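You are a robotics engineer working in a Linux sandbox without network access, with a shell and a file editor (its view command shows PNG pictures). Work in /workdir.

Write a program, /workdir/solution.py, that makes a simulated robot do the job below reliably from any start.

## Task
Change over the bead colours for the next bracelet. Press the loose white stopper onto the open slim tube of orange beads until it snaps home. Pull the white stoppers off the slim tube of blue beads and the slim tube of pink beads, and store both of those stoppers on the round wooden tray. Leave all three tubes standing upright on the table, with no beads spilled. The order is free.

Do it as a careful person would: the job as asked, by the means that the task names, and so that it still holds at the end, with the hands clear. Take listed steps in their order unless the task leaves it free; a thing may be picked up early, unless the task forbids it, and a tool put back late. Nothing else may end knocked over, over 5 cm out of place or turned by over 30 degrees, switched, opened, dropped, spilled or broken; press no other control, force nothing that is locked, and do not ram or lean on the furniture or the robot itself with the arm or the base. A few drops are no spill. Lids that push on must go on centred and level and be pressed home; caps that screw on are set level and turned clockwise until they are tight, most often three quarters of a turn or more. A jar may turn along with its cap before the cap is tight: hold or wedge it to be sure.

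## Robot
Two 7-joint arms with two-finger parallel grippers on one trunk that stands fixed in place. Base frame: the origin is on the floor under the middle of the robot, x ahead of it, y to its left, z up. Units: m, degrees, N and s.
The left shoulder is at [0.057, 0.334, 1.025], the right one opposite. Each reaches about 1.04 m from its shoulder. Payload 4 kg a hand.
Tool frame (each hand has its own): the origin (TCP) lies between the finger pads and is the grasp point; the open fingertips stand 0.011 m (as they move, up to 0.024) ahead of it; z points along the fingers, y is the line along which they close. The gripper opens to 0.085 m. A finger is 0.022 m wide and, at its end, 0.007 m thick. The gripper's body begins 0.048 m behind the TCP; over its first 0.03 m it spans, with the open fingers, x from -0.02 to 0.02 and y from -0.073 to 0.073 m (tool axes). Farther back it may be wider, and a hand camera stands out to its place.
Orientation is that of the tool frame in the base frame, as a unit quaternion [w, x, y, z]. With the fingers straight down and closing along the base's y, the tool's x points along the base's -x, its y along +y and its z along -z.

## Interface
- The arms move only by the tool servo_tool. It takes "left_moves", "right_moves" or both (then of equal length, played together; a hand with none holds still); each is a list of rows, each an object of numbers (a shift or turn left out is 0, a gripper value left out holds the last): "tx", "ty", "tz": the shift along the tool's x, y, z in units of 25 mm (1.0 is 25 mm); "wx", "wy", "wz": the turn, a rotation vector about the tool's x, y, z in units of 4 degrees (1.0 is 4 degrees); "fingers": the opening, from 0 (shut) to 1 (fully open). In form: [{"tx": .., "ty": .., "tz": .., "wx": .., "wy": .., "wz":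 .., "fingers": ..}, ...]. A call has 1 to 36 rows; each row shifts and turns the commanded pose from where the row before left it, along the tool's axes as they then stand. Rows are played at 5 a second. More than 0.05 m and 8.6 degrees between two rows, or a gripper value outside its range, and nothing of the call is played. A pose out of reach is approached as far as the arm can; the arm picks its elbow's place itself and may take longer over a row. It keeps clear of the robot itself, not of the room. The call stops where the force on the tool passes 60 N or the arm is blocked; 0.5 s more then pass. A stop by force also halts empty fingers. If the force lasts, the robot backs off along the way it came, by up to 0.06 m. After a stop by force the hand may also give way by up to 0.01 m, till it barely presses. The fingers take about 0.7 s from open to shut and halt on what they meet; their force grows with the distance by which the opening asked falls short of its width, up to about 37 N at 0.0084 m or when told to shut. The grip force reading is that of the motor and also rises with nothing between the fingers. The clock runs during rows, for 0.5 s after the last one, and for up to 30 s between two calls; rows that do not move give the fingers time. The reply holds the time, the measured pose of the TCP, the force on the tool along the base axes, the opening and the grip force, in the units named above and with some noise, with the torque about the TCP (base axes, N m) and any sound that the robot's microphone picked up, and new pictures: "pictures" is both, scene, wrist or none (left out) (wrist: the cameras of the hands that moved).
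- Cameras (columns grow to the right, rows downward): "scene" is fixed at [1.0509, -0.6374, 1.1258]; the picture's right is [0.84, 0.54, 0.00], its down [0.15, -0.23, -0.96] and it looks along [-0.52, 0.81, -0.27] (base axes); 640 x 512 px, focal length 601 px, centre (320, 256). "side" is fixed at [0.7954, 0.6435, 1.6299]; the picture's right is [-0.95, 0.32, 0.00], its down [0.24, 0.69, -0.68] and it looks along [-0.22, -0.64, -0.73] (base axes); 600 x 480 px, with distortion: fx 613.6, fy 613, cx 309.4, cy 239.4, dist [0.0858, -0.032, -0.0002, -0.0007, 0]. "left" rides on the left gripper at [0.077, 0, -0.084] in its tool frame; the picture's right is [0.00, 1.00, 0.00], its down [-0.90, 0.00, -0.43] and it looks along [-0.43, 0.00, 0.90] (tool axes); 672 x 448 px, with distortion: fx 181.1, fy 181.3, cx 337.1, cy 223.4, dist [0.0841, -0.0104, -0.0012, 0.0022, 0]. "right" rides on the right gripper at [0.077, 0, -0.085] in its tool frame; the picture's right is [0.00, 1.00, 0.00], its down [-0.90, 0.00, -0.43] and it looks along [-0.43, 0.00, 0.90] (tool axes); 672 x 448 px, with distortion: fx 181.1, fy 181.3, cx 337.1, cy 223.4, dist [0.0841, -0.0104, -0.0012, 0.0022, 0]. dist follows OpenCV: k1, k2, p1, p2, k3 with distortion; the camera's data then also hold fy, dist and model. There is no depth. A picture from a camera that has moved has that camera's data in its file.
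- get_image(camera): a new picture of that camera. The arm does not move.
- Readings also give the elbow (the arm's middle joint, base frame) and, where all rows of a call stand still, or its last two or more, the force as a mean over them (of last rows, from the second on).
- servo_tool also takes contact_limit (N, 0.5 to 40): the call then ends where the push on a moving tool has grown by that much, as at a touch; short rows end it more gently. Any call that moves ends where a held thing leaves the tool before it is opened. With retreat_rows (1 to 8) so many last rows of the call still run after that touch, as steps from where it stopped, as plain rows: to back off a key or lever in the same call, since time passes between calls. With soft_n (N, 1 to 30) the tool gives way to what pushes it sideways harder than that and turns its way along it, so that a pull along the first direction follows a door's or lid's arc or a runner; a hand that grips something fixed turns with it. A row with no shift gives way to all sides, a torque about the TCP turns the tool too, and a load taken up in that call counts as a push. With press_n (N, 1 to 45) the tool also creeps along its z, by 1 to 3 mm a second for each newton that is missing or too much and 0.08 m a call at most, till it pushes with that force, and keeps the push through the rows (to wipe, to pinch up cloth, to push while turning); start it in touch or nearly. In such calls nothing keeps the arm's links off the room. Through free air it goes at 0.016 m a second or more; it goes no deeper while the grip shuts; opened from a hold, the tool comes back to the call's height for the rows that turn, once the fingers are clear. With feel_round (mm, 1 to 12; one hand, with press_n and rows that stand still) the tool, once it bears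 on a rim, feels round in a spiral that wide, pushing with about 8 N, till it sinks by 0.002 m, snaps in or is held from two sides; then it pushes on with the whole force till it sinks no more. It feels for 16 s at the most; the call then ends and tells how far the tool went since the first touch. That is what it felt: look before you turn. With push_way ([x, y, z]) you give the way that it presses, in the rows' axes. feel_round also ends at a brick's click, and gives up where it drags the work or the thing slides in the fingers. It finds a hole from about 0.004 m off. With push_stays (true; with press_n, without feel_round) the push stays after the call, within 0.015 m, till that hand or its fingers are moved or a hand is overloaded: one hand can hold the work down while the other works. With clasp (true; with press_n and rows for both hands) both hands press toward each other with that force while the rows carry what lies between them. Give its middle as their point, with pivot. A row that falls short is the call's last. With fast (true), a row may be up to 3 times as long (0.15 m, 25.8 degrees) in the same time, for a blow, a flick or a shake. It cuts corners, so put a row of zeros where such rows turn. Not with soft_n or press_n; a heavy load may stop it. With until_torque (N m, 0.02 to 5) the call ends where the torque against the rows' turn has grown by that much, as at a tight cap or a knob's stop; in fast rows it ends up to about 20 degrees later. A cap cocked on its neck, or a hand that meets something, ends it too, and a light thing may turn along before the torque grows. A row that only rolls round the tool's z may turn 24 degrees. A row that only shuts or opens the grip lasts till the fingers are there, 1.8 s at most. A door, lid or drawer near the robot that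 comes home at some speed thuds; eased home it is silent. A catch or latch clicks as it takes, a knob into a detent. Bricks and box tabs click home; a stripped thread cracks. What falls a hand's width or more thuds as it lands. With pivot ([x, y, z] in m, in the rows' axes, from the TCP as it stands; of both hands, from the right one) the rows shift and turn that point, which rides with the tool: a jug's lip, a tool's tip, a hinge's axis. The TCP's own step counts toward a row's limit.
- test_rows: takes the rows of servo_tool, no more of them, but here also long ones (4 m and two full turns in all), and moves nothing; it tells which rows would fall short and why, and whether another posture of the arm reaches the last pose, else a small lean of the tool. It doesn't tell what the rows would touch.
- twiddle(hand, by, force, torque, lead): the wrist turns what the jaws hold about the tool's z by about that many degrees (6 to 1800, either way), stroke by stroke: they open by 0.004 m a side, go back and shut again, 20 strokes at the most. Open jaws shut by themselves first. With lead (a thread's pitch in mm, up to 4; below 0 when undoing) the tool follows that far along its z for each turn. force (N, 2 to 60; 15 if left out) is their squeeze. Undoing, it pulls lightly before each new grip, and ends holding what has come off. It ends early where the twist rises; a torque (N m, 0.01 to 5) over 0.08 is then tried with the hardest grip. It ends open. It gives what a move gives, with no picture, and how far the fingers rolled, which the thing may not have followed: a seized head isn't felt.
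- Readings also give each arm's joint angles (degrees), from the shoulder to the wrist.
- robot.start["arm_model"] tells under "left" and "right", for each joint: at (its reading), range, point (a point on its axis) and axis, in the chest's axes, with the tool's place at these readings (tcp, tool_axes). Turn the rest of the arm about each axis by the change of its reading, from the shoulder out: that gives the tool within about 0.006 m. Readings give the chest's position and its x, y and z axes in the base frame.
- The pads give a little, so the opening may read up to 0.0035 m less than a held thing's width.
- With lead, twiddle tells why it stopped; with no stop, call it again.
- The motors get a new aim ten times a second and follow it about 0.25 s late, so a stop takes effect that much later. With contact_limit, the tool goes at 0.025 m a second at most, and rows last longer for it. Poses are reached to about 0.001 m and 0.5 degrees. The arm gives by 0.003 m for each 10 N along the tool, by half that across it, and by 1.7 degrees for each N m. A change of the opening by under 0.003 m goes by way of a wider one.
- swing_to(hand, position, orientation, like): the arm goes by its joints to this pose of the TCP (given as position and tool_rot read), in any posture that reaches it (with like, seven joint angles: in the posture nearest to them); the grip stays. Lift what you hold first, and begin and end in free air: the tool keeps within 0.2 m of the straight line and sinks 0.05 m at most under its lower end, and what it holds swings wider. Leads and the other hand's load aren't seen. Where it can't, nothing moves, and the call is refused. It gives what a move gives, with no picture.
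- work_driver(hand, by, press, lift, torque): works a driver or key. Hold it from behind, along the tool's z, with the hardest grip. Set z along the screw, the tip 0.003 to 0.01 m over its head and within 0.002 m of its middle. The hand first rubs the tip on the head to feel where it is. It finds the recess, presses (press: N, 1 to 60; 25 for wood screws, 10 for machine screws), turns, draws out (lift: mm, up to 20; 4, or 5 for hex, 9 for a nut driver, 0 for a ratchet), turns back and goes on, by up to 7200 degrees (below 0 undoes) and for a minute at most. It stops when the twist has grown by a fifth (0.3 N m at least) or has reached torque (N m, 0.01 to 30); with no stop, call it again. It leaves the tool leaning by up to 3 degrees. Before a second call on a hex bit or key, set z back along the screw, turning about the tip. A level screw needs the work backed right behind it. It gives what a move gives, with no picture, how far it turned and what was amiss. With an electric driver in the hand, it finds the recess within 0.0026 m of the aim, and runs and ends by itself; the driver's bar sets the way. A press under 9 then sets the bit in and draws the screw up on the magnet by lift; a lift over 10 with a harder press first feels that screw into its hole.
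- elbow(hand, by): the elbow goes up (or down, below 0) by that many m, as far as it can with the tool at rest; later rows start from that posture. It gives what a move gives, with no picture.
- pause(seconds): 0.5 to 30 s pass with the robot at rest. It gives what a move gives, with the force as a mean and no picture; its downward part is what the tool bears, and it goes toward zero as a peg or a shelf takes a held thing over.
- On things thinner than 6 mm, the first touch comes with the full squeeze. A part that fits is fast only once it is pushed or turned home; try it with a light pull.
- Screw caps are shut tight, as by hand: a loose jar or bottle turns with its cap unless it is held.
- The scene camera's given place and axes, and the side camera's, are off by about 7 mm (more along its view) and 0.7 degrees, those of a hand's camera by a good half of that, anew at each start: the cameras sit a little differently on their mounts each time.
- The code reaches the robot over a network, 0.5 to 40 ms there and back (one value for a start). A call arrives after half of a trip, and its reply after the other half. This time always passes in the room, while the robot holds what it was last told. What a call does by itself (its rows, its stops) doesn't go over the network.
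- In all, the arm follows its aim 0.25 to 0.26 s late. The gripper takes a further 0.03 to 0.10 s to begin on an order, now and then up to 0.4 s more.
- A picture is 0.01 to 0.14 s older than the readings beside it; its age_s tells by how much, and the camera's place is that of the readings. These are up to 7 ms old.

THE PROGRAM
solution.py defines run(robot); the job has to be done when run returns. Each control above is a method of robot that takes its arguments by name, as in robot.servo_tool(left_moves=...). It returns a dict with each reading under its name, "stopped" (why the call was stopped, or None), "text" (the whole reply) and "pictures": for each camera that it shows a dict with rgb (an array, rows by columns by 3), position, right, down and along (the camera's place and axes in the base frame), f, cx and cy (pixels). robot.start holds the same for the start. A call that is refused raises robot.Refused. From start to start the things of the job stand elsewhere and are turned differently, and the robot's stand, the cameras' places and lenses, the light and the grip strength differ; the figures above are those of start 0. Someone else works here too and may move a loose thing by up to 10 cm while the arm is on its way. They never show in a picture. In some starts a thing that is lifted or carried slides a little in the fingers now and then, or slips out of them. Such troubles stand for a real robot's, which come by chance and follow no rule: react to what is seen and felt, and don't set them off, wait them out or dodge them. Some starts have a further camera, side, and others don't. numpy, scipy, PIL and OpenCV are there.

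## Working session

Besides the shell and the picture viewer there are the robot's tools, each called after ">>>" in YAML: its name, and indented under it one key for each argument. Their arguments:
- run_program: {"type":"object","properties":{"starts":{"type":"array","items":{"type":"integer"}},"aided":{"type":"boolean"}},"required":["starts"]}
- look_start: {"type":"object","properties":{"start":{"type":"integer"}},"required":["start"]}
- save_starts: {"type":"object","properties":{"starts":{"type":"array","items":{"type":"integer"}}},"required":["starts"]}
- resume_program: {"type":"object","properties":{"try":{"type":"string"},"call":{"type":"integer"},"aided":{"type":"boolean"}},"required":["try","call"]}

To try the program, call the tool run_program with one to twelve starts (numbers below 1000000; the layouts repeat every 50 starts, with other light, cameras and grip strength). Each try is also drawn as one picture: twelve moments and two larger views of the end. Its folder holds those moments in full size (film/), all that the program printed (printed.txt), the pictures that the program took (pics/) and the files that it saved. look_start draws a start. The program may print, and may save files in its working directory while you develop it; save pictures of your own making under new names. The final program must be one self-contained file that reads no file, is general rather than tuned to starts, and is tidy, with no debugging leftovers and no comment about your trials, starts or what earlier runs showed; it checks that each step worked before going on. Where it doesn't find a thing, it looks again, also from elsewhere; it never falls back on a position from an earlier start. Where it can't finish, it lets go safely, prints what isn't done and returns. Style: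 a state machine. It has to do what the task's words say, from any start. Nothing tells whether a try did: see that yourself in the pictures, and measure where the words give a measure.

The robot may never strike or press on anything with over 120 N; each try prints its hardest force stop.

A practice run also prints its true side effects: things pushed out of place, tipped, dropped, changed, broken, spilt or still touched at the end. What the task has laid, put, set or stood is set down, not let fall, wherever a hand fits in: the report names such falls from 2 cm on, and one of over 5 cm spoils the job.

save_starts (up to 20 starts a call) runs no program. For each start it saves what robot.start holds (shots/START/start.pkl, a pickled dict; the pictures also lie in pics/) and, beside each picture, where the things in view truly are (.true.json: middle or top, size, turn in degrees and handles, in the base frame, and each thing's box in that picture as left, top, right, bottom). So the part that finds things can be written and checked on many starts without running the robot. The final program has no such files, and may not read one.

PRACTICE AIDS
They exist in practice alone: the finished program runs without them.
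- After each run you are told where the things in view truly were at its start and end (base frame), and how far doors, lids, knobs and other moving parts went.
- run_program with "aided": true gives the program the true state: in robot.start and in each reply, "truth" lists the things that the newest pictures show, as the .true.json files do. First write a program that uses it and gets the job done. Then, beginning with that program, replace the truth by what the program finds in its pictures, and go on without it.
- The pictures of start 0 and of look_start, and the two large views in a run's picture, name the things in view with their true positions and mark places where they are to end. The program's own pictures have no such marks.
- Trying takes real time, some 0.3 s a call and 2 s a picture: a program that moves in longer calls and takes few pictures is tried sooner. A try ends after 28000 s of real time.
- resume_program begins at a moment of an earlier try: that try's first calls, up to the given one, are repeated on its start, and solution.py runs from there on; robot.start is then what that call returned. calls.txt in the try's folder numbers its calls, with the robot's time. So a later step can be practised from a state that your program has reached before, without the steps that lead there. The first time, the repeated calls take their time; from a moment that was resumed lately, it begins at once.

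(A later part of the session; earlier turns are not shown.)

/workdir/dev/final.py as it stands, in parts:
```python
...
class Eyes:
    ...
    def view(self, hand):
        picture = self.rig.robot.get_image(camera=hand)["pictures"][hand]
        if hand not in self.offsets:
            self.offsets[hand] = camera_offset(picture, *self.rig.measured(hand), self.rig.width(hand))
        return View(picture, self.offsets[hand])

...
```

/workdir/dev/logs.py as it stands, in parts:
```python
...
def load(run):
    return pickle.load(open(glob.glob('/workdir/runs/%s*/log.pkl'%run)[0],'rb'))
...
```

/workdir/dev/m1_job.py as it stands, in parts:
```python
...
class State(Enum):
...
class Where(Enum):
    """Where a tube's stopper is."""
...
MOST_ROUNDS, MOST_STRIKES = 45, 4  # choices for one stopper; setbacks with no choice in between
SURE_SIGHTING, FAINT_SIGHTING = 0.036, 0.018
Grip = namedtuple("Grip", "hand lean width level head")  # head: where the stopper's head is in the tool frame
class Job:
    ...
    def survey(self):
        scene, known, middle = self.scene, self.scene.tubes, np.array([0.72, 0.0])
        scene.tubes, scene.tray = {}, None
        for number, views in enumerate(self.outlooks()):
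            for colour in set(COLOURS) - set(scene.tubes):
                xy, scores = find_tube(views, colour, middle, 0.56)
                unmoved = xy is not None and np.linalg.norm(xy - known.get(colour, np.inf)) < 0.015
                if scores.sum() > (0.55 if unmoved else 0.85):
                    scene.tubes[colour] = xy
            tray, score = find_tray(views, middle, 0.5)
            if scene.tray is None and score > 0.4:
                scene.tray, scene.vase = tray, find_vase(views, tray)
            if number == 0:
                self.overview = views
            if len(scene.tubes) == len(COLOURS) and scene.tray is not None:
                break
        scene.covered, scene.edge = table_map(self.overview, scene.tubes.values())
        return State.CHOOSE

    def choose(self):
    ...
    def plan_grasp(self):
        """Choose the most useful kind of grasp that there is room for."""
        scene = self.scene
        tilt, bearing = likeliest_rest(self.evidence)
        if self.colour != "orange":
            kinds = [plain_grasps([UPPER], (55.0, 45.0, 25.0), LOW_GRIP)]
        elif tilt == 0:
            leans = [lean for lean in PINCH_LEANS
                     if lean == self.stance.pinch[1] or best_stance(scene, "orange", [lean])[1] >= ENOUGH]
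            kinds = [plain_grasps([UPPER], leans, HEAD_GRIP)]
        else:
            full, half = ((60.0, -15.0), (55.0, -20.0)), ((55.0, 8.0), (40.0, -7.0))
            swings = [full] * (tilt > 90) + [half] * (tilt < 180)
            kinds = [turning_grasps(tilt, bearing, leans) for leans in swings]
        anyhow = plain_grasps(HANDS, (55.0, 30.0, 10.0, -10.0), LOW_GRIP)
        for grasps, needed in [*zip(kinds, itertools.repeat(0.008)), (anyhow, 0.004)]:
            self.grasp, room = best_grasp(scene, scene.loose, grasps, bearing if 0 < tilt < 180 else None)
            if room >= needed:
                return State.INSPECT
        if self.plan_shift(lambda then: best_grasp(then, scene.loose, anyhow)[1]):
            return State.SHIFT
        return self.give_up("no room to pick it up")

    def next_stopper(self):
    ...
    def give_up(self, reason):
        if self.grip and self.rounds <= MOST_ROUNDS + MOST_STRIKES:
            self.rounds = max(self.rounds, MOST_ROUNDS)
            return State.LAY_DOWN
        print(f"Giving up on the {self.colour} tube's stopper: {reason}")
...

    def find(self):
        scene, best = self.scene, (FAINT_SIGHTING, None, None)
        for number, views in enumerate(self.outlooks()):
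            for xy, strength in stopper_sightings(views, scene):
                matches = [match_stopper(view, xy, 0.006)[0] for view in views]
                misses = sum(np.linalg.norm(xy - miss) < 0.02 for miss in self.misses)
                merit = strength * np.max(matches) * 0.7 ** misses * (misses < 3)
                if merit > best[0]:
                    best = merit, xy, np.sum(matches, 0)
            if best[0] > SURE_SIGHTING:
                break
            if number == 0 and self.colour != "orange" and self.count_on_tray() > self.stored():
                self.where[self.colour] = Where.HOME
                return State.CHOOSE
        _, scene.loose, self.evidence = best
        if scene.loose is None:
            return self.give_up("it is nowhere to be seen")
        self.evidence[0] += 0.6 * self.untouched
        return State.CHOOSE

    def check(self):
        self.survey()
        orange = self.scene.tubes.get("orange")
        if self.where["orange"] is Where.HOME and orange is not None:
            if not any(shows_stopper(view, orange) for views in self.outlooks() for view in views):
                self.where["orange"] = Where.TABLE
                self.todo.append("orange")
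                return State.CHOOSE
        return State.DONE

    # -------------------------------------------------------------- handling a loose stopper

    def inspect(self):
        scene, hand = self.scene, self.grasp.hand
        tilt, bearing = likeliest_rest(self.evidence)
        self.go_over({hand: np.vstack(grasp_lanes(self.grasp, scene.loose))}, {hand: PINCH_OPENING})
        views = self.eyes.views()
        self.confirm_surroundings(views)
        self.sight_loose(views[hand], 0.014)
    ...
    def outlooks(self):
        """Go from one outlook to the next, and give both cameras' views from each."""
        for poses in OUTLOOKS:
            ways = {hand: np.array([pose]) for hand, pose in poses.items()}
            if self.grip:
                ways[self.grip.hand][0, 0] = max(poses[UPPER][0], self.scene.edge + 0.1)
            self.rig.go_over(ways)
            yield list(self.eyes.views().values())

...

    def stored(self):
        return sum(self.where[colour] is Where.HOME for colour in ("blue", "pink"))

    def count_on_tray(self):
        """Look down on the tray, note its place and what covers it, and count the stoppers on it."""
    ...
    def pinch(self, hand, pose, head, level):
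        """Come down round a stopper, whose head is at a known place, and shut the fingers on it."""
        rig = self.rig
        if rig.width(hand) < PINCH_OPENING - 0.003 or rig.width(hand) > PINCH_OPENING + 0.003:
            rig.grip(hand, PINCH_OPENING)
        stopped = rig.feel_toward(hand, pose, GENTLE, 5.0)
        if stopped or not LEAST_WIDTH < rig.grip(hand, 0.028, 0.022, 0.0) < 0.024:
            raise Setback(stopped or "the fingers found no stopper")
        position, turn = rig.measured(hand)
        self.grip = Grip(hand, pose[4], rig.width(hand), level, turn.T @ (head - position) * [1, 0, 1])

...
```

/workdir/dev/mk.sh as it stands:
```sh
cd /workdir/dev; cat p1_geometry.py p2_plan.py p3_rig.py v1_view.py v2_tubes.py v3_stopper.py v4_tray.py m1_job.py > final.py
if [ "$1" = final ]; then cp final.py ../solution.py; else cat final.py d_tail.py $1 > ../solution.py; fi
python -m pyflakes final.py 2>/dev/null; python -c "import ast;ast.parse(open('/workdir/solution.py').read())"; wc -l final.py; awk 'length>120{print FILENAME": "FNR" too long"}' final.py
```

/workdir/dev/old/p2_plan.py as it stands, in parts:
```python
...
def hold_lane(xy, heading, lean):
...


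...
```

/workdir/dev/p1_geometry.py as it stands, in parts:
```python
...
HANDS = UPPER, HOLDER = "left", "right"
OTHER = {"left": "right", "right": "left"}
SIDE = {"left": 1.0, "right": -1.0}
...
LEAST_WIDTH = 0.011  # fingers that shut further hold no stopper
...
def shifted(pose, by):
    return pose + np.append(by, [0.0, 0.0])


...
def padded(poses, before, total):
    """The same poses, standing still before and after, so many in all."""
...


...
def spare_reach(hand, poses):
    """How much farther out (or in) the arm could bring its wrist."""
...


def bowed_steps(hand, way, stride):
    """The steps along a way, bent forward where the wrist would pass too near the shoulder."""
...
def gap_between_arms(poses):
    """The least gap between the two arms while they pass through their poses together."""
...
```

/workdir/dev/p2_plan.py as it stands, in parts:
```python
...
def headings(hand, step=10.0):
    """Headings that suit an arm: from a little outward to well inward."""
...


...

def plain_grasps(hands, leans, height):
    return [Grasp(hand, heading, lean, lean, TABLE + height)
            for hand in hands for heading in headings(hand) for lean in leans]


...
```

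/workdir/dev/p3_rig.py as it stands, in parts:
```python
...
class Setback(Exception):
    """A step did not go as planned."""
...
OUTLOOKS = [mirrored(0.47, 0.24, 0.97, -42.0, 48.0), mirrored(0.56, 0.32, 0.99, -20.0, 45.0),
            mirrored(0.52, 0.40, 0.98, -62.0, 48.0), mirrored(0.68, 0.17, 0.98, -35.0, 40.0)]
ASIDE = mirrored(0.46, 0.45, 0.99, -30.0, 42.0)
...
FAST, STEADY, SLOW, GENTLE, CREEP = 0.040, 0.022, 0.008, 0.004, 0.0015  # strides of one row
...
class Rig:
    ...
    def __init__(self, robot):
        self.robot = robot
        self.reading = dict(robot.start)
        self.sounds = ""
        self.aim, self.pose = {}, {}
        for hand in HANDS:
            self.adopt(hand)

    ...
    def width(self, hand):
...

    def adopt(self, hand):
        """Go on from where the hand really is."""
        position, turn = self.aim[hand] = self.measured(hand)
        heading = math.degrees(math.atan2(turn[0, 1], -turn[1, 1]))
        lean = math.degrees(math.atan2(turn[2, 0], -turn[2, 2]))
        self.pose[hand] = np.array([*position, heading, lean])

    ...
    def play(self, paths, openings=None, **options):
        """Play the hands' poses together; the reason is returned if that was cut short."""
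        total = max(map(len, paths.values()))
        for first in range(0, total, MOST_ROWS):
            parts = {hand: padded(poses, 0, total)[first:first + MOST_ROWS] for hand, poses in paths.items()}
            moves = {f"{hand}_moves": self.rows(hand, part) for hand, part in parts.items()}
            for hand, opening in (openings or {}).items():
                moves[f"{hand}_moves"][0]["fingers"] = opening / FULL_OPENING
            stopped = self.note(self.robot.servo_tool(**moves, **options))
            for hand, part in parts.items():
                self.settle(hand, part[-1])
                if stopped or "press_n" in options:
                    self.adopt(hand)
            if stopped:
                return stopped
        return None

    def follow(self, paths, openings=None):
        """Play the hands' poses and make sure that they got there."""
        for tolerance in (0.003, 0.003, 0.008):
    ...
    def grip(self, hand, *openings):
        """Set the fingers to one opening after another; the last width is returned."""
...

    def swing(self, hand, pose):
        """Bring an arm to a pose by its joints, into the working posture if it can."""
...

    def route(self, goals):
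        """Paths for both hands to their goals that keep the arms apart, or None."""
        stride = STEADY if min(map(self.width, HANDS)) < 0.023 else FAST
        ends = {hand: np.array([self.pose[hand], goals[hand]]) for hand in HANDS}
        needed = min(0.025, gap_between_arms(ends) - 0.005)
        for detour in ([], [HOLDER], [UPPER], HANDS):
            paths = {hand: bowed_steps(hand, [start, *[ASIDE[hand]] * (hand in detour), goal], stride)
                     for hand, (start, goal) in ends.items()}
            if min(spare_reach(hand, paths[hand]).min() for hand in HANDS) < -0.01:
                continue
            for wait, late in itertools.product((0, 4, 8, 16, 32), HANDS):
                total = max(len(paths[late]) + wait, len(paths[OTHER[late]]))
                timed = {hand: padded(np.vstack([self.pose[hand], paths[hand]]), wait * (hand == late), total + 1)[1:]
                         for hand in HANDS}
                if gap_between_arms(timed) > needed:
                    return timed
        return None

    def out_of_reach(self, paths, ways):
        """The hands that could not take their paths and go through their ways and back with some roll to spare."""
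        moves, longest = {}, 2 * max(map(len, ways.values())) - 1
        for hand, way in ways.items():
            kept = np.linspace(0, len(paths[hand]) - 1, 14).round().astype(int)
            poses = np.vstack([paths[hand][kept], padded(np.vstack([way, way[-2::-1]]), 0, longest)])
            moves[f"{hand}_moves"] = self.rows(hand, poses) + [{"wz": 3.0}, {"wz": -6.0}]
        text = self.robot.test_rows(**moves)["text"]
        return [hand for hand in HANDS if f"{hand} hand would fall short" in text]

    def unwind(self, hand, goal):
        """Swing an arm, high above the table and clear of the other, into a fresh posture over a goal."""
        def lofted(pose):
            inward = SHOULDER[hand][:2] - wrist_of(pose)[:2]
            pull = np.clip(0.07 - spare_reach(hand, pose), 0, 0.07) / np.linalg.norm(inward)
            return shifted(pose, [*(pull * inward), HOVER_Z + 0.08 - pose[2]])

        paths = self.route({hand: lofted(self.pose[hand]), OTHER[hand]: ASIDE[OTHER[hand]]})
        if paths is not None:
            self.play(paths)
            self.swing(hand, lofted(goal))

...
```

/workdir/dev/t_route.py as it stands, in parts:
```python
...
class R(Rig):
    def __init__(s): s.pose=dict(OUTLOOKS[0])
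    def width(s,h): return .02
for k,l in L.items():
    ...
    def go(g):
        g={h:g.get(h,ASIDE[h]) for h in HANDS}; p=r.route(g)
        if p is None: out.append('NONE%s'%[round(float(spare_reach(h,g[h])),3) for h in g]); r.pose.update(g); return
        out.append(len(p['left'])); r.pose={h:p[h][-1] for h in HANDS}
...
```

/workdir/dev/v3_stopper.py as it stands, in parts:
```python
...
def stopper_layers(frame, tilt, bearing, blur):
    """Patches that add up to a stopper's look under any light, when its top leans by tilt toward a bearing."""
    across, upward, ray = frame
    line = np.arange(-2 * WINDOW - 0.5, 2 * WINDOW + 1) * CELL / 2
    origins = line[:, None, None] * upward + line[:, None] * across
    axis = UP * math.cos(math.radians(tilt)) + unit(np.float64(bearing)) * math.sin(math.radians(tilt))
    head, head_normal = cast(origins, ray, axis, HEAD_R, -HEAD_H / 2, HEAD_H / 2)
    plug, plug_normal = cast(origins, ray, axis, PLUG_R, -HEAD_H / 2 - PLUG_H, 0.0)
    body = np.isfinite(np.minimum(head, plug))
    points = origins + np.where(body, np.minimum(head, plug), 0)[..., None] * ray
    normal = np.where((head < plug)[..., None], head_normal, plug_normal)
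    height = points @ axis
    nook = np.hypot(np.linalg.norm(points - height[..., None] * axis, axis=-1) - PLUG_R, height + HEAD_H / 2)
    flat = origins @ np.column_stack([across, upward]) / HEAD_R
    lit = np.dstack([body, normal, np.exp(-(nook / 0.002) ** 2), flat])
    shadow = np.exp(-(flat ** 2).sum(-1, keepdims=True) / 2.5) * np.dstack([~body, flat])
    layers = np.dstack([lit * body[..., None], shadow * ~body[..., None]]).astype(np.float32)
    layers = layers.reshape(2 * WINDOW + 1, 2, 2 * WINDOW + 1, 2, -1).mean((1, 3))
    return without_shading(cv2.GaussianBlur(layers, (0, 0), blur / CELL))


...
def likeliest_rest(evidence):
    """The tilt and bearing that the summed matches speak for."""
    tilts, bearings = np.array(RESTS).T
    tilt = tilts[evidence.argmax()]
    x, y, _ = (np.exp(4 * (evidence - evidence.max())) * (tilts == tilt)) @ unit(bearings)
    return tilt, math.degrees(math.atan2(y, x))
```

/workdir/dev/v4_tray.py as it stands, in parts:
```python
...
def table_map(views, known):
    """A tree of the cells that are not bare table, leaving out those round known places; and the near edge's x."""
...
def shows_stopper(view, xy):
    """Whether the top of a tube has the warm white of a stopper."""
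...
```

```bash
cd /workdir/dev; export OMP_NUM_THREADS=1; cat > sub.py <<'E'
def sub(f,a,b):
    s=open(f).read(); assert s.count(a)==1,(f,a[:80],s.count(a)); open(f,'w').write(s.replace(a,b))
def between(f,a,b,new):
    s=open(f).read(); assert s.count(a)==1,(f,a,s.count(a)); i=s.index(a); j=s.index(b,i+1) if b else len(s); open(f,'w').write(s[:i]+new+s[j:])
E
python - <<'E'
from sub import *
sub('v3_stopper.py','    tilt = tilts[evidence.argmax()]\n','    tilt = float(tilts[evidence.argmax()])\n')
sub('p3_rig.py','''        self.aim, self.pose = {}, {}
''','''        self.aim, self.pose = {}, {}
        self.edge = 0.0  # x of the table's near edge, once it is known
''')
sub('p3_rig.py','''    def adopt(self, hand):''','''    def loaded(self, hand):
        return self.width(hand) < 0.023

    def kept_over_table(self, hand, pose):
        """A pose, moved forward if need be so that what the hand holds is well over the table."""
        return shifted(pose, [max(self.edge + 0.1 - pose[0], 0.0) * self.loaded(hand), 0.0, 0.0])

    def adopt(self, hand):''')
between('p3_rig.py','    def route(self, goals):','    def out_of_reach','''    def routes(self, goals):
        """Paths for both hands to their goals that keep the arms apart: direct ones first, then by way of the sides."""
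        stride = STEADY if any(map(self.loaded, HANDS)) else FAST
        ends = {hand: np.array([self.pose[hand], goals[hand]]) for hand in HANDS}
        vias = {hand: self.kept_over_table(hand, (OUTLOOKS[0] if self.loaded(hand) else ASIDE)[hand]) for hand in HANDS}
        needed = min(0.025, gap_between_arms(ends) - 0.005)
        for detour in ([], [HOLDER], [UPPER], HANDS):
            paths = {hand: bowed_steps(hand, [start, *[vias[hand]] * (hand in detour), goal], stride)
                     for hand, (start, goal) in ends.items()}
            if min(spare_reach(hand, paths[hand]).min() for hand in HANDS) < -0.01:
                continue
            for wait, late in itertools.product((0, 4, 8, 16, 32), HANDS):
                total = max(len(paths[late]) + wait, len(paths[OTHER[late]]))
                timed = {hand: padded(np.vstack([self.pose[hand], paths[hand]]), wait * (hand == late), total + 1)[1:]
                         for hand in HANDS}
                if gap_between_arms(timed) > needed:
                    yield timed
                    break

''')
between('p3_rig.py','    def unwind(self, hand, goal):',None,'''    def unwind(self, hand):
        """Swing an arm, high above the table and clear of the other, into a fresh posture."""
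        goal = self.kept_over_table(hand, OUTLOOKS[0][hand])
        for paths in itertools.islice(self.routes({hand: goal, OTHER[hand]: ASIDE[OTHER[hand]]}), 1):
            self.play(paths)
            self.swing(hand, goal)

    def go_over(self, ways, openings=None):
        """Bring hands to the tops of their ways and an idle one aside; those that can't do theirs are returned."""
        ways, short = {hand: ways.get(hand, ASIDE[hand][None]) for hand in HANDS}, list(HANDS)
        for may_unwind in (True, False):
            for paths in self.routes({hand: way[0] for hand, way in ways.items()}):
                stuck = self.out_of_reach(paths, ways)
                if not stuck:
                    self.follow(paths, openings)
                    return []
                short = min(short, stuck, key=len)
            for hand in short * may_unwind:
                self.unwind(hand)
        return short
''')
sub('p2_plan.py','''def plain_grasps(''','''def tube_lookout(xy):
    """A hand, and a pose from which its camera sees the top of a tube well."""
    def ease(option):
        hand, pose = option
        return min(spare_reach(hand, pose), 0.05) - 0.0002 * abs(pose[3] + 50 * SIDE[hand]) + 0.01 * SIDE[hand] * xy[1]

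    return max(((hand, hold_lane(xy, heading, 66.0)[0]) for hand in HANDS for heading in headings(hand)), key=ease)


def plain_grasps(''')
f='m1_job.py'
sub(f,'''        scene.covered, scene.edge = table_map(self.overview, scene.tubes.values())
''','''        scene.covered, scene.edge = table_map(self.overview, scene.tubes.values())
        self.rig.edge = scene.edge
''')
sub(f,'''        return self.give_up("no room to pick it up")
''','''        print("There is no room to pick up what looks like a stopper")
        self.misses += [scene.loose] * MOST_MISSES
        return State.FIND
''')
sub(f,"(misses < 3)","(misses < MOST_MISSES)")
sub(f,'''SURE_SIGHTING, FAINT''','''MOST_MISSES = 3                    # looks at one place where a stopper seems to be
SURE_SIGHTING, FAINT''')
sub(f,'''            if best[0] > SURE_SIGHTING:
                break
            if number == 0 and self.colour != "orange" and self.count_on_tray() > self.stored():
                self.where[self.colour] = Where.HOME
                return State.CHOOSE
''','''            if best[0] > SURE_SIGHTING:
                break
            if number == 0 and self.found_off_table():
                return State.CHOOSE
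''')
between(f,'    def check(self):','    # -------------------------------------------------------------- handling','''    def found_off_table(self):
        """Whether the stopper in turn has come to rest on its own tube or, where it belongs there, on the tray."""
        if self.colour != "orange" and self.count_on_tray() > self.stored():
            self.where[self.colour] = Where.HOME
        elif self.colour in self.scene.tubes and self.is_stoppered(self.colour):
            self.where[self.colour] = Where.TUBE
        return self.where[self.colour] is not Where.TABLE

    def check(self):
        self.survey()
        if self.where["orange"] is Where.HOME and "orange" in self.scene.tubes and not self.is_stoppered("orange"):
            self.where["orange"] = Where.TABLE
            self.todo.append("orange")
            return State.CHOOSE
        self.rig.go_over({})
        return State.DONE

''')
between(f,'            ways = {hand: np.array([pose]) for hand, pose in poses.items()}','            yield list(','''            self.rig.go_over({hand: self.rig.kept_over_table(hand, pose)[None] for hand, pose in poses.items()})
''')
sub(f,'''    def stored(self):''','''    def is_stoppered(self, colour):
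        """Look at the top of a tube from close by."""
        hand, pose = tube_lookout(self.scene.tubes[colour])
        self.go_over({hand: pose[None]})
        return shows_stopper(self.eyes.view(hand), self.scene.tubes[colour])

    def stored(self):''')
sub(f,'''        if stopped or not LEAST_WIDTH < rig.grip(hand, 0.028, 0.022, 0.0) < 0.024:
            raise Setback(stopped or "the fingers found no stopper")
''','''        if stopped:
            raise Setback(stopped)
        if not LEAST_WIDTH < rig.grip(hand, 0.028, 0.022, 0.0) < 0.024:
            self.where[self.colour] = Where.TABLE
            raise Setback("the fingers found no stopper")
''')
sub('t_route.py','p=r.route(g)','p=next(r.routes(g),None)')
sub('t_route.py','s.pose=dict(OUTLOOKS[0])','s.pose=dict(OUTLOOKS[0]); s.edge=0')
E
bash mk.sh; python t_route.py | grep -c NONE
cat > judge.py <<'E'
"""outcome of runs from their logs: last true sightings of the stoppers and tubes (aided runs), and the notes"""
import sys,glob,pickle,numpy as np
for d in sorted(glob.glob('/workdir/runs/%s*'%sys.argv[1]),key=lambda d:int(d.split('start')[-1])):
    try: L=pickle.load(open(d+'/log.pkl','rb'))
    except Exception: print(d,'no log'); continue
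    # anything that moved while no hand was near it
    last={}; ev=[]; hands=[]
    for i,(tag,name,kw,rep) in enumerate(L):
        T=[t for t in rep.get('truth',[]) if t['name'] in('seed bead tube','round wooden tray')]
        for t in T:
            c=np.array(t['centre']); K=last.setdefault(t['name'],[])
            dd=[np.linalg.norm(c-k) for k in K]
            if dd and min(dd)<.012: K[int(np.argmin(dd))]=c
            elif len(K)<(3 if 'tube' in t['name'] else 1): K.append(c)
            else:
                j=int(np.argmin(dd)); ev.append('%s %s->%s @%d %s'%(t['name'][-4:],K[j][:2],c[:2],i,tag)); K[j]=c
    W=[l for l in open(d+'/notes.txt') if '!!' in l or 'REFUSED' in l or '  test' in l]
    if ev or len(sys.argv)>2: print(d.split('/')[-1],ev,len(W))
E
python judge.py 010
```

```text
1502 final.py
2
010_start3 ['tube [ 0.902 -0.14 ]->[ 0.892 -0.163] @20 orange shift', 'tube [ 0.892 -0.162]->[ 0.868 -0.164] @76 orange shift'] 5
010_start12 ['tube [0.653 0.102]->[0.653 0.058] @80 pink shift'] 0
010_start26 ['tube [ 0.881 -0.1  ]->[ 0.838 -0.119] @24 orange shift'] 0
010_start31 ['tube [ 0.904 -0.07 ]->[ 0.844 -0.105] @49 blue shift'] 0
010_start39 ['tube [0.639 0.058]->[0.612 0.06 ] @51 blue shift', 'tube [ 0.569 -0.01 ]->[ 0.553 -0.034] @103 pink shift'] 0
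```

```bash
cd /workdir/dev; export OMP_NUM_THREADS=1; python t_route.py | grep NONE | sed 's/np.float64//g'
```

```text
1 [18, 16, 'NONE[0.156, 0.133]', 26, 32, 32, 14] 0.2
19 [16, 10, 'NONE[0.069, 0.036]', 24, 30, 30, 14] 0.2
```

```bash
cd /workdir/dev; export OMP_NUM_THREADS=1; sed -i 's/def width(s,h): return .02/def width(s,h): return .02 if h=="left" else .04/' t_route.py; python t_route.py | grep -c NONE
```

```text
2
```

>>> run_program:
  starts: [6,8,3,10,13,14,15,16,17,18,20,21]
  aided: true

```text
start 6: the program ran to its end; ended at 225 s after 176 calls; force stops 0; side effects: none; picture: runs/011_start6/film.png
truly, at the start (base frame, m): seed bead tube middle [0.581, -0.053, 0.8], turned -57.0 degrees; seed bead tube middle [0.626, 0.231, 0.8], turned 77.0 degrees; round wooden tray middle [0.834, 0.081, 0.766], turned -150.0 degrees; seed bead tube middle [0.555, 0.19, 0.8], turned -64.0 degrees; bead tube stopper middle [0.555, 0.19, 0.842], turned -64.0 degrees; bead tube stopper middle [0.626, 0.231, 0.842], turned 77.0 degrees; bead tube stopper middle [0.62, -0.07, 0.767], turned -90.0 degrees; long beading needle middle [0.802, 0.063, 0.827], turned -152.0 degrees; long beading needle middle [0.801, 0.064, 0.826], turned -153.0 degrees; long beading needle middle [0.802, 0.064, 0.826], turned -153.0 degrees; long beading needle middle [0.805, 0.062, 0.827], turned -153.0 degrees; resin pendant middle [0.803, 0.356, 0.763], turned -60.0 degrees; glue tube cap middle [0.778, 0.091, 0.77], turned -48.0 degrees; small flowered vase middle [0.799, 0.053, 0.789], turned -150.0 degrees; polished cabochon stone middle [0.775, -0.42, 0.765], turned -90.0 degrees; small glue tube middle [0.807, 0.116, 0.771], turned -48.0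 degrees
truly, at the end (base frame, m): seed bead tube middle [0.58, -0.052, 0.8], turned -56.0 degrees; seed bead tube middle [0.626, 0.231, 0.8], turned 78.0 degrees; round wooden tray middle [0.834, 0.081, 0.766], turned -150.0 degrees; seed bead tube middle [0.555, 0.19, 0.8], turned -64.0 degrees; round medallion blank middle [0.77, -0.505, 0.762], turned -90.0 degrees; polished cabochon stone middle [0.775, -0.42, 0.765], turned -90.0 degrees; polished cabochon stone middle [0.8, -0.46, 0.765], turned -90.0 degrees; resin pendant middle [0.803, 0.449, 0.763], turned -110.0 degrees; resin pendant middle [0.803, 0.356, 0.763], turned -60.0 degrees; resin pendant middle [0.815, 0.402, 0.763], turned -85.0 degrees; brass ring middle [0.79, 0.595, 0.762], turned -90.0 degrees; round medallion blank middle [0.815, -0.54, 0.762], turned -90.0 degrees; silver bangle middle [0.825, 0.535, 0.763], turned -90.0 degrees; bead tube stopper middle [0.58, -0.052, 0.842], turned 137.0 degrees
truly, parts that move: tool drawer slides from 0 (shut) to 320 (open) mm: 0 at the start, 0 to 0 on the way, 0 at the end; round nose pliers handle turns from 0 (shut) to 13 (open) degrees: -0 at the start, -0 to -0 on the way, -0 at the end
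LAY_DOWN: stopped in row 3 (right hand): the held thing left the tool; the commanded pose is now the measured one
The job is done.
224.8 wake survey find inspect pick recover survey find inspect pick lay_down find inspect pick hold press hold pull store hold pull store check

start 8: the program ran to its end; ended at 165 s after 112 calls; force stops 0; side effects: none; picture: runs/011_start8/film.png
truly, at the start (base frame, m): seed bead tube middle [0.776, -0.24, 0.8], turned 12.0 degrees; seed bead tube middle [0.695, 0.178, 0.8], turned 53.0 degrees; round wooden tray middle [0.884, 0.031, 0.766], turned -150.0 degrees; seed bead tube middle [0.655, 0.353, 0.8], turned 35.0 degrees; bead tube stopper middle [0.655, 0.353, 0.842], turned 35.0 degrees; bead tube stopper middle [0.695, 0.178, 0.842], turned 53.0 degrees
truly, at the end (base frame, m): seed bead tube middle [0.776, -0.239, 0.8], turned 11.0 degrees; seed bead tube middle [0.696, 0.178, 0.8], turned 53.0 degrees; round wooden tray middle [0.884, 0.031, 0.766], turned -150.0 degrees; seed bead tube middle [0.654, 0.354, 0.8], turned 35.0 degrees; bead tube stopper middle [0.776, -0.239, 0.842], turned -98.0 degrees; polished cabochon stone middle [0.825, -0.47, 0.765], turned -90.0 degrees; round medallion blank middle [0.82, -0.555, 0.762], turned -90.0 degrees
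truly, parts that move: tool drawer slides from 0 (shut) to 320 (open) mm: 0 at the start, 0 to 0 on the way, 0 at the end; round nose pliers handle turns from 0 (shut) to 13 (open) degrees: -0 at the start, -0 to -0 on the way, -0 at the end; spinner switch turns from -20 (shut) to 20 (open) degrees: -20 at the start, -20 to -20 on the way, -20 at the end
The job is done.
165.3 wake survey find inspect pick hold press hold pull store hold pull store check

start 3: the program ran to its end; ended at 176 s after 126 calls; force stops 0; side effects: none; picture: runs/011_start3/film.png
truly, at the start (base frame, m): seed bead tube middle [0.902, -0.14, 0.8], turned -60.0 degrees; seed bead tube middle [0.617, -0.03, 0.8], turned -165.0 degrees; round wooden tray middle [0.884, 0.031, 0.766], turned -150.0 degrees; seed bead tube middle [0.679, 0.342, 0.8], turned 43.0 degrees; bead tube stopper middle [0.617, -0.03, 0.842], turned -165.0 degrees; bead tube stopper middle [0.679, 0.342, 0.842], turned 43.0 degrees; bead tube stopper middle [0.67, -0.12, 0.767], turned -90.0 degrees
truly, at the end (base frame, m): seed bead tube middle [0.902, -0.14, 0.8], turned -59.0 degrees; seed bead tube middle [0.618, -0.031, 0.8], turned -165.0 degrees; round wooden tray middle [0.884, 0.031, 0.766], turned -150.0 degrees; seed bead tube middle [0.678, 0.341, 0.8], turned 41.0 degrees; polished cabochon stone middle [0.825, -0.47, 0.765], turned -90.0 degrees; round medallion blank middle [0.82, -0.555, 0.762], turned -90.0 degrees
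truly, parts that move: tool drawer slides from 0 (shut) to 320 (open) mm: 0 at the start, 0 to 0 on the way, 0 at the end; round nose pliers handle turns from 0 (shut) to 13 (open) degrees: -0 at the start, -0 to -0 on the way, -0 at the end; spinner switch turns from -20 (shut) to 20 (open) degrees: -20 at the start, -20 to -20 on the way, -20 at the end
The job is done.
176.2 wake survey find inspect pick hold press hold pull store hold pull store check

start 10: the program ran to its end; ended at 168 s after 127 calls; force stops 0; side effects: none; picture: runs/011_start10/film.png
truly, at the start (base frame, m): seed bead tube middle [0.857, -0.21, 0.8], turned -39.0 degrees; seed bead tube middle [0.672, -0.038, 0.8], turned 48.0 degrees; round wooden tray middle [0.834, 0.031, 0.766], turned -150.0 degrees; seed bead tube middle [0.687, 0.173, 0.8], turned -169.0 degrees; bead tube stopper middle [0.687, 0.173, 0.842], turned -169.0 degrees; bead tube stopper middle [0.672, -0.038, 0.842], turned 48.0 degrees; bead tube stopper middle [0.62, -0.12, 0.767], turned -90.0 degrees
truly, at the end (base frame, m): seed bead tube middle [0.857, -0.211, 0.8], turned -40.0 degrees; seed bead tube middle [0.673, -0.039, 0.8], turned 47.0 degrees; round wooden tray middle [0.835, 0.031, 0.766], turned -150.0 degrees; seed bead tube middle [0.687, 0.173, 0.8], turned -168.0 degrees; polished cabochon stone middle [0.775, -0.47, 0.765], turned -90.0 degrees; round medallion blank middle [0.77, -0.555, 0.762], turned -90.0 degrees; resin pendant middle [0.803, 0.399, 0.763], turned -110.0 degrees; brass ring middle [0.79, 0.545, 0.762], turned -90.0 degrees; polished cabochon stone middle [0.8, -0.51, 0.765], turned -90.0 degrees; resin pendant middle [0.815, 0.352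, 0.763], turned -85.0 degrees; silver bangle middle [0.825, 0.485, 0.763], turned -90.0 degrees; resin pendant middle [0.803, 0.306, 0.763], turned -60.0 degrees; round medallion blank middle [0.815, -0.59, 0.762], turned -90.0 degrees; measuring jug middle [0.825, 0.655, 0.832], turned 95.0 degrees
truly, parts that move: tool drawer slides from 0 (shut) to 320 (open) mm: 0 at the start, 0 to 0 on the way, 0 at the end; round nose pliers handle turns from 0 (shut) to 13 (open) degrees: -0 at the start, -0 to -0 on the way, -0 at the end
The job is done.
167.6 wake survey find inspect pick hold press hold pull store hold pull store check

start 13: the program ran to its end; ended at 166 s after 117 calls; force stops 0; side effects: none; picture: runs/011_start13/film.png
truly, at the start (base frame, m): seed bead tube middle [0.665, -0.158, 0.8], turned 12.0 degrees; seed bead tube middle [0.853, 0.236, 0.8], turned -60.0 degrees; round wooden tray middle [0.884, 0.081, 0.766], turned -150.0 degrees; seed bead tube middle [0.743, 0.066, 0.8], turned 76.0 degrees; bead tube stopper middle [0.67, -0.07, 0.767], turned -90.0 degrees; bead tube stopper middle [0.743, 0.066, 0.842], turned 76.0 degrees
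truly, at the end (base frame, m): seed bead tube middle [0.666, -0.158, 0.8], turned 11.0 degrees; seed bead tube middle [0.853, 0.236, 0.8], turned -60.0 degrees; round wooden tray middle [0.884, 0.081, 0.766], turned -150.0 degrees; seed bead tube middle [0.744, 0.066, 0.8], turned 75.0 degrees; bead tube stopper middle [0.666, -0.158, 0.842], turned -111.0 degrees; round medallion blank middle [0.82, -0.505, 0.762], turned -90.0 degrees; polished cabochon stone middle [0.825, -0.42, 0.765], turned -90.0 degrees
truly, parts that move: tool drawer slides from 0 (shut) to 320 (open) mm: 0 at the start, 0 to 0 on the way, 0 at the end; round nose pliers handle turns from 0 (shut) to 13 (open) degrees: -0 at the start, -0 to -0 on the way, -0 at the end; spinner switch turns from -20 (shut) to 20 (open) degrees: -20 at the start, -20 to -20 on the way, -20 at the end
The job is done.
165.6 wake survey find inspect pick hold press hold pull store hold pull store check

start 14: the program ran to its end; ended at 175 s after 133 calls; force stops 0; side effects: none; picture: runs/011_start14/film.png
truly, at the start (base frame, m): seed bead tube middle [0.566, -0.123, 0.8], turned -149.0 degrees; seed bead tube middle [0.689, -0.237, 0.8], turned -23.0 degrees; round wooden tray middle [0.884, 0.031, 0.766], turned -150.0 degrees; seed bead tube middle [0.753, 0.104, 0.8], turned -119.0 degrees; bead tube stopper middle [0.689, -0.237, 0.842], turned -23.0 degrees; bead tube stopper middle [0.67, -0.12, 0.767], turned -90.0 degrees; bead tube stopper middle [0.753, 0.104, 0.842], turned -119.0 degrees
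truly, at the end (base frame, m): seed bead tube middle [0.565, -0.123, 0.8], turned -149.0 degrees; seed bead tube middle [0.689, -0.238, 0.8], turned -22.0 degrees; round wooden tray middle [0.884, 0.031, 0.766], turned -150.0 degrees; seed bead tube middle [0.753, 0.104, 0.8], turned -120.0 degrees; bead tube stopper middle [0.565, -0.123, 0.842], turned -90.0 degrees; polished cabochon stone middle [0.825, -0.47, 0.765], turned -90.0 degrees; round medallion blank middle [0.82, -0.555, 0.762], turned -90.0 degrees
truly, parts that move: tool drawer slides from 0 (shut) to 320 (open) mm: 0 at the start, 0 to 0 on the way, 0 at the end; round nose pliers handle turns from 0 (shut) to 13 (open) degrees: -0 at the start, -0 to -0 on the way, -0 at the end
The job is done.
174.9 wake survey find inspect pick hold press hold pull store hold pull store find check

start 15: the program ran to its end; ended at 206 s after 153 calls; force stops 0; side effects: none; picture: runs/011_start15/film.png
truly, at the start (base frame, m): seed bead tube middle [0.558, -0.249, 0.8], turned 11.0 degrees; seed bead tube middle [0.572, 0.107, 0.8], turned 122.0 degrees; round wooden tray middle [0.834, 0.031, 0.766], turned -150.0 degrees; seed bead tube middle [0.556, 0.173, 0.8], turned -77.0 degrees; bead tube stopper middle [0.556, 0.173, 0.842], turned -77.0 degrees; bead tube stopper middle [0.572, 0.107, 0.842], turned 122.0 degrees; bead tube stopper middle [0.62, -0.12, 0.767], turned -90.0 degrees
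truly, at the end (base frame, m): seed bead tube middle [0.555, -0.248, 0.8], turned 8.0 degrees; seed bead tube middle [0.57, 0.107, 0.8], turned 123.0 degrees; round wooden tray middle [0.834, 0.031, 0.766], turned -150.0 degrees; seed bead tube middle [0.556, 0.175, 0.8], turned -76.0 degrees; bead tube stopper middle [0.555, -0.248, 0.842], turned -113.0 degrees; polished cabochon stone middle [0.775, -0.47, 0.765], turned -90.0 degrees; round medallion blank middle [0.77, -0.555, 0.762], turned -90.0 degrees; brass ring middle [0.79, 0.545, 0.762], turned -90.0 degrees; resin pendant middle [0.803, 0.399, 0.763], turned -110.0 degrees; polished cabochon stone middle [0.8, -0.51, 0.765], turned -90.0 degrees; resin pendant middle [0.815, 0.352, 0.763], turned -85.0 degrees; silver bangle middle [0.825, 0.485, 0.763], turned -90.0 degrees; resin pendant middle [0.803, 0.306, 0.763], turned -60.0 degrees; round medallion blank middle [0.815, -0.59, 0.762], turned -90.0 degrees; measuring jug middle [0.825, 0.655, 0.832], turned 95.0 degrees
truly, parts that move: tool drawer slides from 0 (shut) to 320 (open) mm: 0 at the start, 0 to 0 on the way, 0 at the end; round nose pliers handle turns from 0 (shut) to 13 (open) degrees: -0 at the start, -0 to -0 on the way, -0 at the end
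The job is done.
205.8 wake survey find inspect pick hold press lay_down find inspect pick hold press hold pull store hold pull store check

start 16: the program ran to its end; ended at 172 s after 118 calls; force stops 0; side effects: none; picture: runs/011_start16/film.png
truly, at the start (base frame, m): seed bead tube middle [0.8, -0.049, 0.8], turned 64.0 degrees; seed bead tube middle [0.582, 0.237, 0.8], turned 27.0 degrees; round wooden tray middle [0.884, 0.081, 0.766], turned -150.0 degrees; seed bead tube middle [0.643, 0.415, 0.8], turned -2.0 degrees; bead tube stopper middle [0.643, 0.415, 0.842], turned -2.0 degrees; bead tube stopper middle [0.582, 0.237, 0.842], turned 27.0 degrees
truly, at the end (base frame, m): seed bead tube middle [0.799, -0.049, 0.8], turned 62.0 degrees; seed bead tube middle [0.582, 0.237, 0.8], turned 28.0 degrees; round wooden tray middle [0.884, 0.081, 0.766], turned -150.0 degrees; seed bead tube middle [0.643, 0.415, 0.8], turned -1.0 degrees; round medallion blank middle [0.82, -0.505, 0.762], turned -90.0 degrees; polished cabochon stone middle [0.825, -0.42, 0.765], turned -90.0 degrees
truly, parts that move: tool drawer slides from 0 (shut) to 320 (open) mm: 0 at the start, 0 to 0 on the way, 0 at the end; round nose pliers handle turns from 0 (shut) to 13 (open) degrees: -0 at the start, -0 to -0 on the way, -0 at the end; spinner switch turns from -20 (shut) to 20 (open) degrees: -20 at the start, -20 to -20 on the way, -20 at the end
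The job is done.
171.7 wake survey find inspect pick hold press hold pull store hold pull store check

start 17: the program ran to its end; ended at 157 s after 118 calls; force stops 0; side effects: none; picture: runs/011_start17/film.png
truly, at the start (base frame, m): seed bead tube middle [0.823, -0.146, 0.8], turned 67.0 degrees; seed bead tube middle [0.685, -0.106, 0.8], turned 133.0 degrees; round wooden tray middle [0.784, 0.081, 0.766], turned -150.0 degrees; seed bead tube middle [0.473, 0.201, 0.8], turned -93.0 degrees; bead tube stopper middle [0.473, 0.201, 0.842], turned -93.0 degrees; long beading needle middle [0.751, 0.064, 0.826], turned -153.0 degrees; long beading needle middle [0.752, 0.064, 0.826], turned -153.0 degrees; long beading needle middle [0.752, 0.063, 0.827], turned -152.0 degrees; long beading needle middle [0.755, 0.062, 0.827], turned -153.0 degrees; glue tube cap middle [0.728, 0.091, 0.77], turned -48.0 degrees; bead tube stopper middle [0.685, -0.106, 0.842], turned 133.0 degrees; bead tube stopper middle [0.57, -0.07, 0.767], turned -90.0 degrees; small glue tube middle [0.757, 0.116, 0.771], turned -48.0 degrees; glue tube cap middle [0.745, 0.085, 0.77], turned -48.0 degrees; small flowered vase middle [0.749, 0.053, 0.789], turned -150.0 degrees; small glue tube middle [0.773, 0.11, 0.769], turned -48.0 degrees
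truly, at the end (base frame, m): seed bead tube middle [0.823, -0.146, 0.8], turned 67.0 degrees; seed bead tube middle [0.684, -0.106, 0.8], turned 134.0 degrees; round wooden tray middle [0.784, 0.081, 0.766], turned -150.0 degrees; seed bead tube middle [0.473, 0.201, 0.8], turned -93.0 degrees; polished cabochon stone middle [0.725, -0.42, 0.765], turned -90.0 degrees; round medallion blank middle [0.72, -0.505, 0.762], turned -90.0 degrees; resin pendant middle [0.753, 0.449, 0.763], turned -110.0 degrees; polished cabochon stone middle [0.75, -0.46, 0.765], turned -90.0 degrees; resin pendant middle [0.753, 0.356, 0.763], turned -60.0 degrees; resin pendant middle [0.765, 0.402, 0.763], turned -85.0 degrees; brass ring middle [0.74, 0.595, 0.762], turned -90.0 degrees; round medallion blank middle [0.765, -0.54, 0.762], turned -90.0 degrees; silver bangle middle [0.775, 0.535, 0.763], turned -90.0 degrees; measuring jug middle [0.775, 0.705, 0.832], turned 95.0 degrees; kitchen scale tare button middle [0.729, -0.725, 0.779], slid to -0.0 (shut 0.0, open 0.002); round nose pliers handle middle [0.808, 0.271, 0.764], turned to -0.0 degrees (shut 0.0, open 13.0)
truly, parts that move: round nose pliers handle turns from 0 (shut) to 13 (open) degrees: -0 at the start, -0 to -0 on the way, -0 at the end; kitchen scale tare button slides from 0 (shut) to 2 (open) mm: -0 at the start, -0 to -0 on the way, -0 at the end
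The job is done.
156.5 wake survey find inspect pick hold press hold pull store hold pull store check

start 18: the program ran to its end; ended at 162 s after 119 calls; force stops 0; side effects: none; picture: runs/011_start18/film.png
truly, at the start (base frame, m): seed bead tube middle [0.539, -0.044, 0.8], turned -81.0 degrees; seed bead tube middle [0.658, 0.221, 0.8], turned 19.0 degrees; round wooden tray middle [0.784, 0.031, 0.766], turned -150.0 degrees; seed bead tube middle [0.525, 0.163, 0.8], turned -76.0 degrees; bead tube stopper middle [0.525, 0.163, 0.842], turned -76.0 degrees; bead tube stopper middle [0.658, 0.221, 0.842], turned 19.0 degrees; bead tube stopper middle [0.57, -0.12, 0.767], turned -90.0 degrees; resin pendant middle [0.753, 0.306, 0.763], turned -60.0 degrees; resin pendant middle [0.753, 0.399, 0.763], turned -110.0 degrees; resin pendant middle [0.765, 0.352, 0.763], turned -85.0 degrees; silver bangle middle [0.775, 0.485, 0.763], turned -90.0 degrees; brass ring middle [0.74, 0.545, 0.762], turned -90.0 degrees; long beading needle middle [0.751, 0.014, 0.826], turned -153.0 degrees; long beading needle middle [0.752, 0.013, 0.827], turned -152.0 degrees; long beading needle middle [0.752, 0.014, 0.826], turned -153.0 degrees; long beading needle middle [0.755, 0.012, 0.827], turned -153.0 degrees
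truly, at the end (base frame, m): seed bead tube middle [0.539, -0.044, 0.8], turned -82.0 degrees; seed bead tube middle [0.655, 0.221, 0.8], turned 17.0 degrees; round wooden tray middle [0.784, 0.031, 0.766], turned -150.0 degrees; seed bead tube middle [0.526, 0.162, 0.8], turned -75.0 degrees; polished cabochon stone middle [0.725, -0.47, 0.765], turned -90.0 degrees; round medallion blank middle [0.72, -0.555, 0.762], turned -90.0 degrees; resin pendant middle [0.753, 0.399, 0.763], turned -110.0 degrees; polished cabochon stone middle [0.75, -0.51, 0.765], turned -90.0 degrees; brass ring middle [0.74, 0.545, 0.762], turned -90.0 degrees; silver bangle middle [0.775, 0.485, 0.763], turned -90.0 degrees; resin pendant middle [0.765, 0.352, 0.763], turned -85.0 degrees; resin pendant middle [0.753, 0.306, 0.763], turned -60.0 degrees; measuring jug middle [0.775, 0.655, 0.832], turned 95.0 degrees; round medallion blank middle [0.765, -0.59, 0.762], turned -90.0 degrees; bead tube stopper middle [0.539, -0.044, 0.842], turned 179.0 degrees
truly, parts that move: tool drawer slides from 0 (shut) to 320 (open) mm: 0 at the start, 0 to 0 on the way, 0 at the end; round nose pliers handle turns from 0 (shut) to 13 (open) degrees: -0 at the start, -0 to -0 on the way, -0 at the end
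The job is done.
162.4 wake survey find inspect pick hold press hold pull store hold pull store check

start 20: the program ran to its end; ended at 153 s after 120 calls; force stops 0; side effects: none; picture: runs/011_start20/film.png
truly, at the start (base frame, m): seed bead tube middle [0.587, -0.347, 0.8], turned -91.0 degrees; seed bead tube middle [0.545, 0.04, 0.8], turned 120.0 degrees; round wooden tray middle [0.834, 0.031, 0.766], turned -150.0 degrees; seed bead tube middle [0.67, 0.077, 0.8], turned 98.0 degrees; bead tube stopper middle [0.545, 0.04, 0.842], turned 120.0 degrees; bead tube stopper middle [0.67, 0.077, 0.842], turned 98.0 degrees; bead tube stopper middle [0.62, -0.12, 0.767], turned -90.0 degrees; long beading needle middle [0.802, 0.014, 0.826], turned -153.0 degrees; long beading needle middle [0.802, 0.013, 0.827], turned -152.0 degrees; long beading needle middle [0.805, 0.012, 0.827], turned -153.0 degrees; glue tube cap middle [0.778, 0.041, 0.77], turned -48.0 degrees; glue tube cap middle [0.795, 0.035, 0.77], turned -48.0 degrees; small flowered vase middle [0.799, 0.003, 0.789], turned -150.0 degrees; small glue tube middle [0.807, 0.066, 0.771], turned -48.0 degrees
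truly, at the end (base frame, m): seed bead tube middle [0.585, -0.346, 0.8], turned -90.0 degrees; seed bead tube middle [0.544, 0.041, 0.8], turned 121.0 degrees; round wooden tray middle [0.834, 0.031, 0.766], turned -150.0 degrees; seed bead tube middle [0.67, 0.077, 0.8], turned 100.0 degrees; bead tube stopper middle [0.585, -0.346, 0.842], turned -116.0 degrees; polished cabochon stone middle [0.775, -0.47, 0.765], turned -90.0 degrees; round medallion blank middle [0.77, -0.555, 0.762], turned -90.0 degrees; resin pendant middle [0.803, 0.399, 0.763], turned -110.0 degrees; brass ring middle [0.79, 0.545, 0.762], turned -90.0 degrees; polished cabochon stone middle [0.8, -0.51, 0.765], turned -90.0 degrees; resin pendant middle [0.815, 0.352, 0.763], turned -85.0 degrees; silver bangle middle [0.825, 0.485, 0.763], turned -90.0 degrees; resin pendant middle [0.803, 0.306, 0.763], turned -60.0 degrees; round medallion blank middle [0.815, -0.59, 0.762], turned -90.0 degrees; measuring jug middle [0.825, 0.655, 0.832], turned 95.0 degrees
truly, parts that move: tool drawer slides from 0 (shut) to 320 (open) mm: 0 at the start, 0 to 0 on the way, 0 at the end; round nose pliers handle turns from 0 (shut) to 13 (open) degrees: -0 at the start, -0 to -0 on the way, -0 at the end; kitchen scale tare button slides from 0 (shut) to 2 (open) mm: -0 at the start, -0 to -0 on the way, -0 at the end
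The job is done.
153.3 wake survey find inspect pick hold press hold pull store hold pull store check

start 21: the program ran to its end; ended at 162 s after 117 calls; force stops 0; side effects: none; picture: runs/011_start21/film.png
truly, at the start (base frame, m): seed bead tube middle [0.78, -0.231, 0.8], turned -89.0 degrees; seed bead tube middle [0.617, 0.031, 0.8], turned 99.0 degrees; round wooden tray middle [0.784, -0.019, 0.766], turned -150.0 degrees; seed bead tube middle [0.659, 0.204, 0.8], turned -169.0 degrees; bead tube stopper middle [0.617, 0.031, 0.842], turned 99.0 degrees; bead tube stopper middle [0.659, 0.204, 0.842], turned -169.0 degrees; round medallion blank middle [0.72, -0.605, 0.762], turned -90.0 degrees
truly, at the end (base frame, m): seed bead tube middle [0.781, -0.232, 0.8], turned -89.0 degrees; seed bead tube middle [0.617, 0.031, 0.8], turned 98.0 degrees; round wooden tray middle [0.784, -0.019, 0.766], turned -150.0 degrees; seed bead tube middle [0.659, 0.204, 0.8], turned -169.0 degrees; polished cabochon stone middle [0.725, -0.52, 0.765], turned -90.0 degrees; brass ring middle [0.74, 0.495, 0.762], turned -90.0 degrees; round medallion blank middle [0.72, -0.605, 0.762], turned -90.0 degrees; resin pendant middle [0.753, 0.349, 0.763], turned -110.0 degrees; polished cabochon stone middle [0.75, -0.56, 0.765], turned -90.0 degrees; measuring jug middle [0.775, 0.605, 0.832], turned 95.0 degrees; silver bangle middle [0.775, 0.435, 0.763], turned -90.0 degrees; resin pendant middle [0.765, 0.302, 0.763], turned -85.0 degrees; bead tube stopper middle [0.781, -0.232, 0.842], turned -101.0 degrees; resin pendant middle [0.753, 0.256, 0.763], turned -60.0 degrees; round medallion blank middle [0.765, -0.64, 0.762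], turned -90.0 degrees
truly, parts that move: tool drawer slides from 0 (shut) to 320 (open) mm: 0 at the start, 0 to 0 on the way, 0 at the end; round nose pliers handle turns from 0 (shut) to 13 (open) degrees: -0 at the start, -0 to -0 on the way, -0 at the end; spinner switch turns from -20 (shut) to 20 (open) degrees: -20 at the start, -20 to -20 on the way, -20 at the end
The job is done.
161.6 wake survey find inspect pick hold press hold pull store hold pull store check
```

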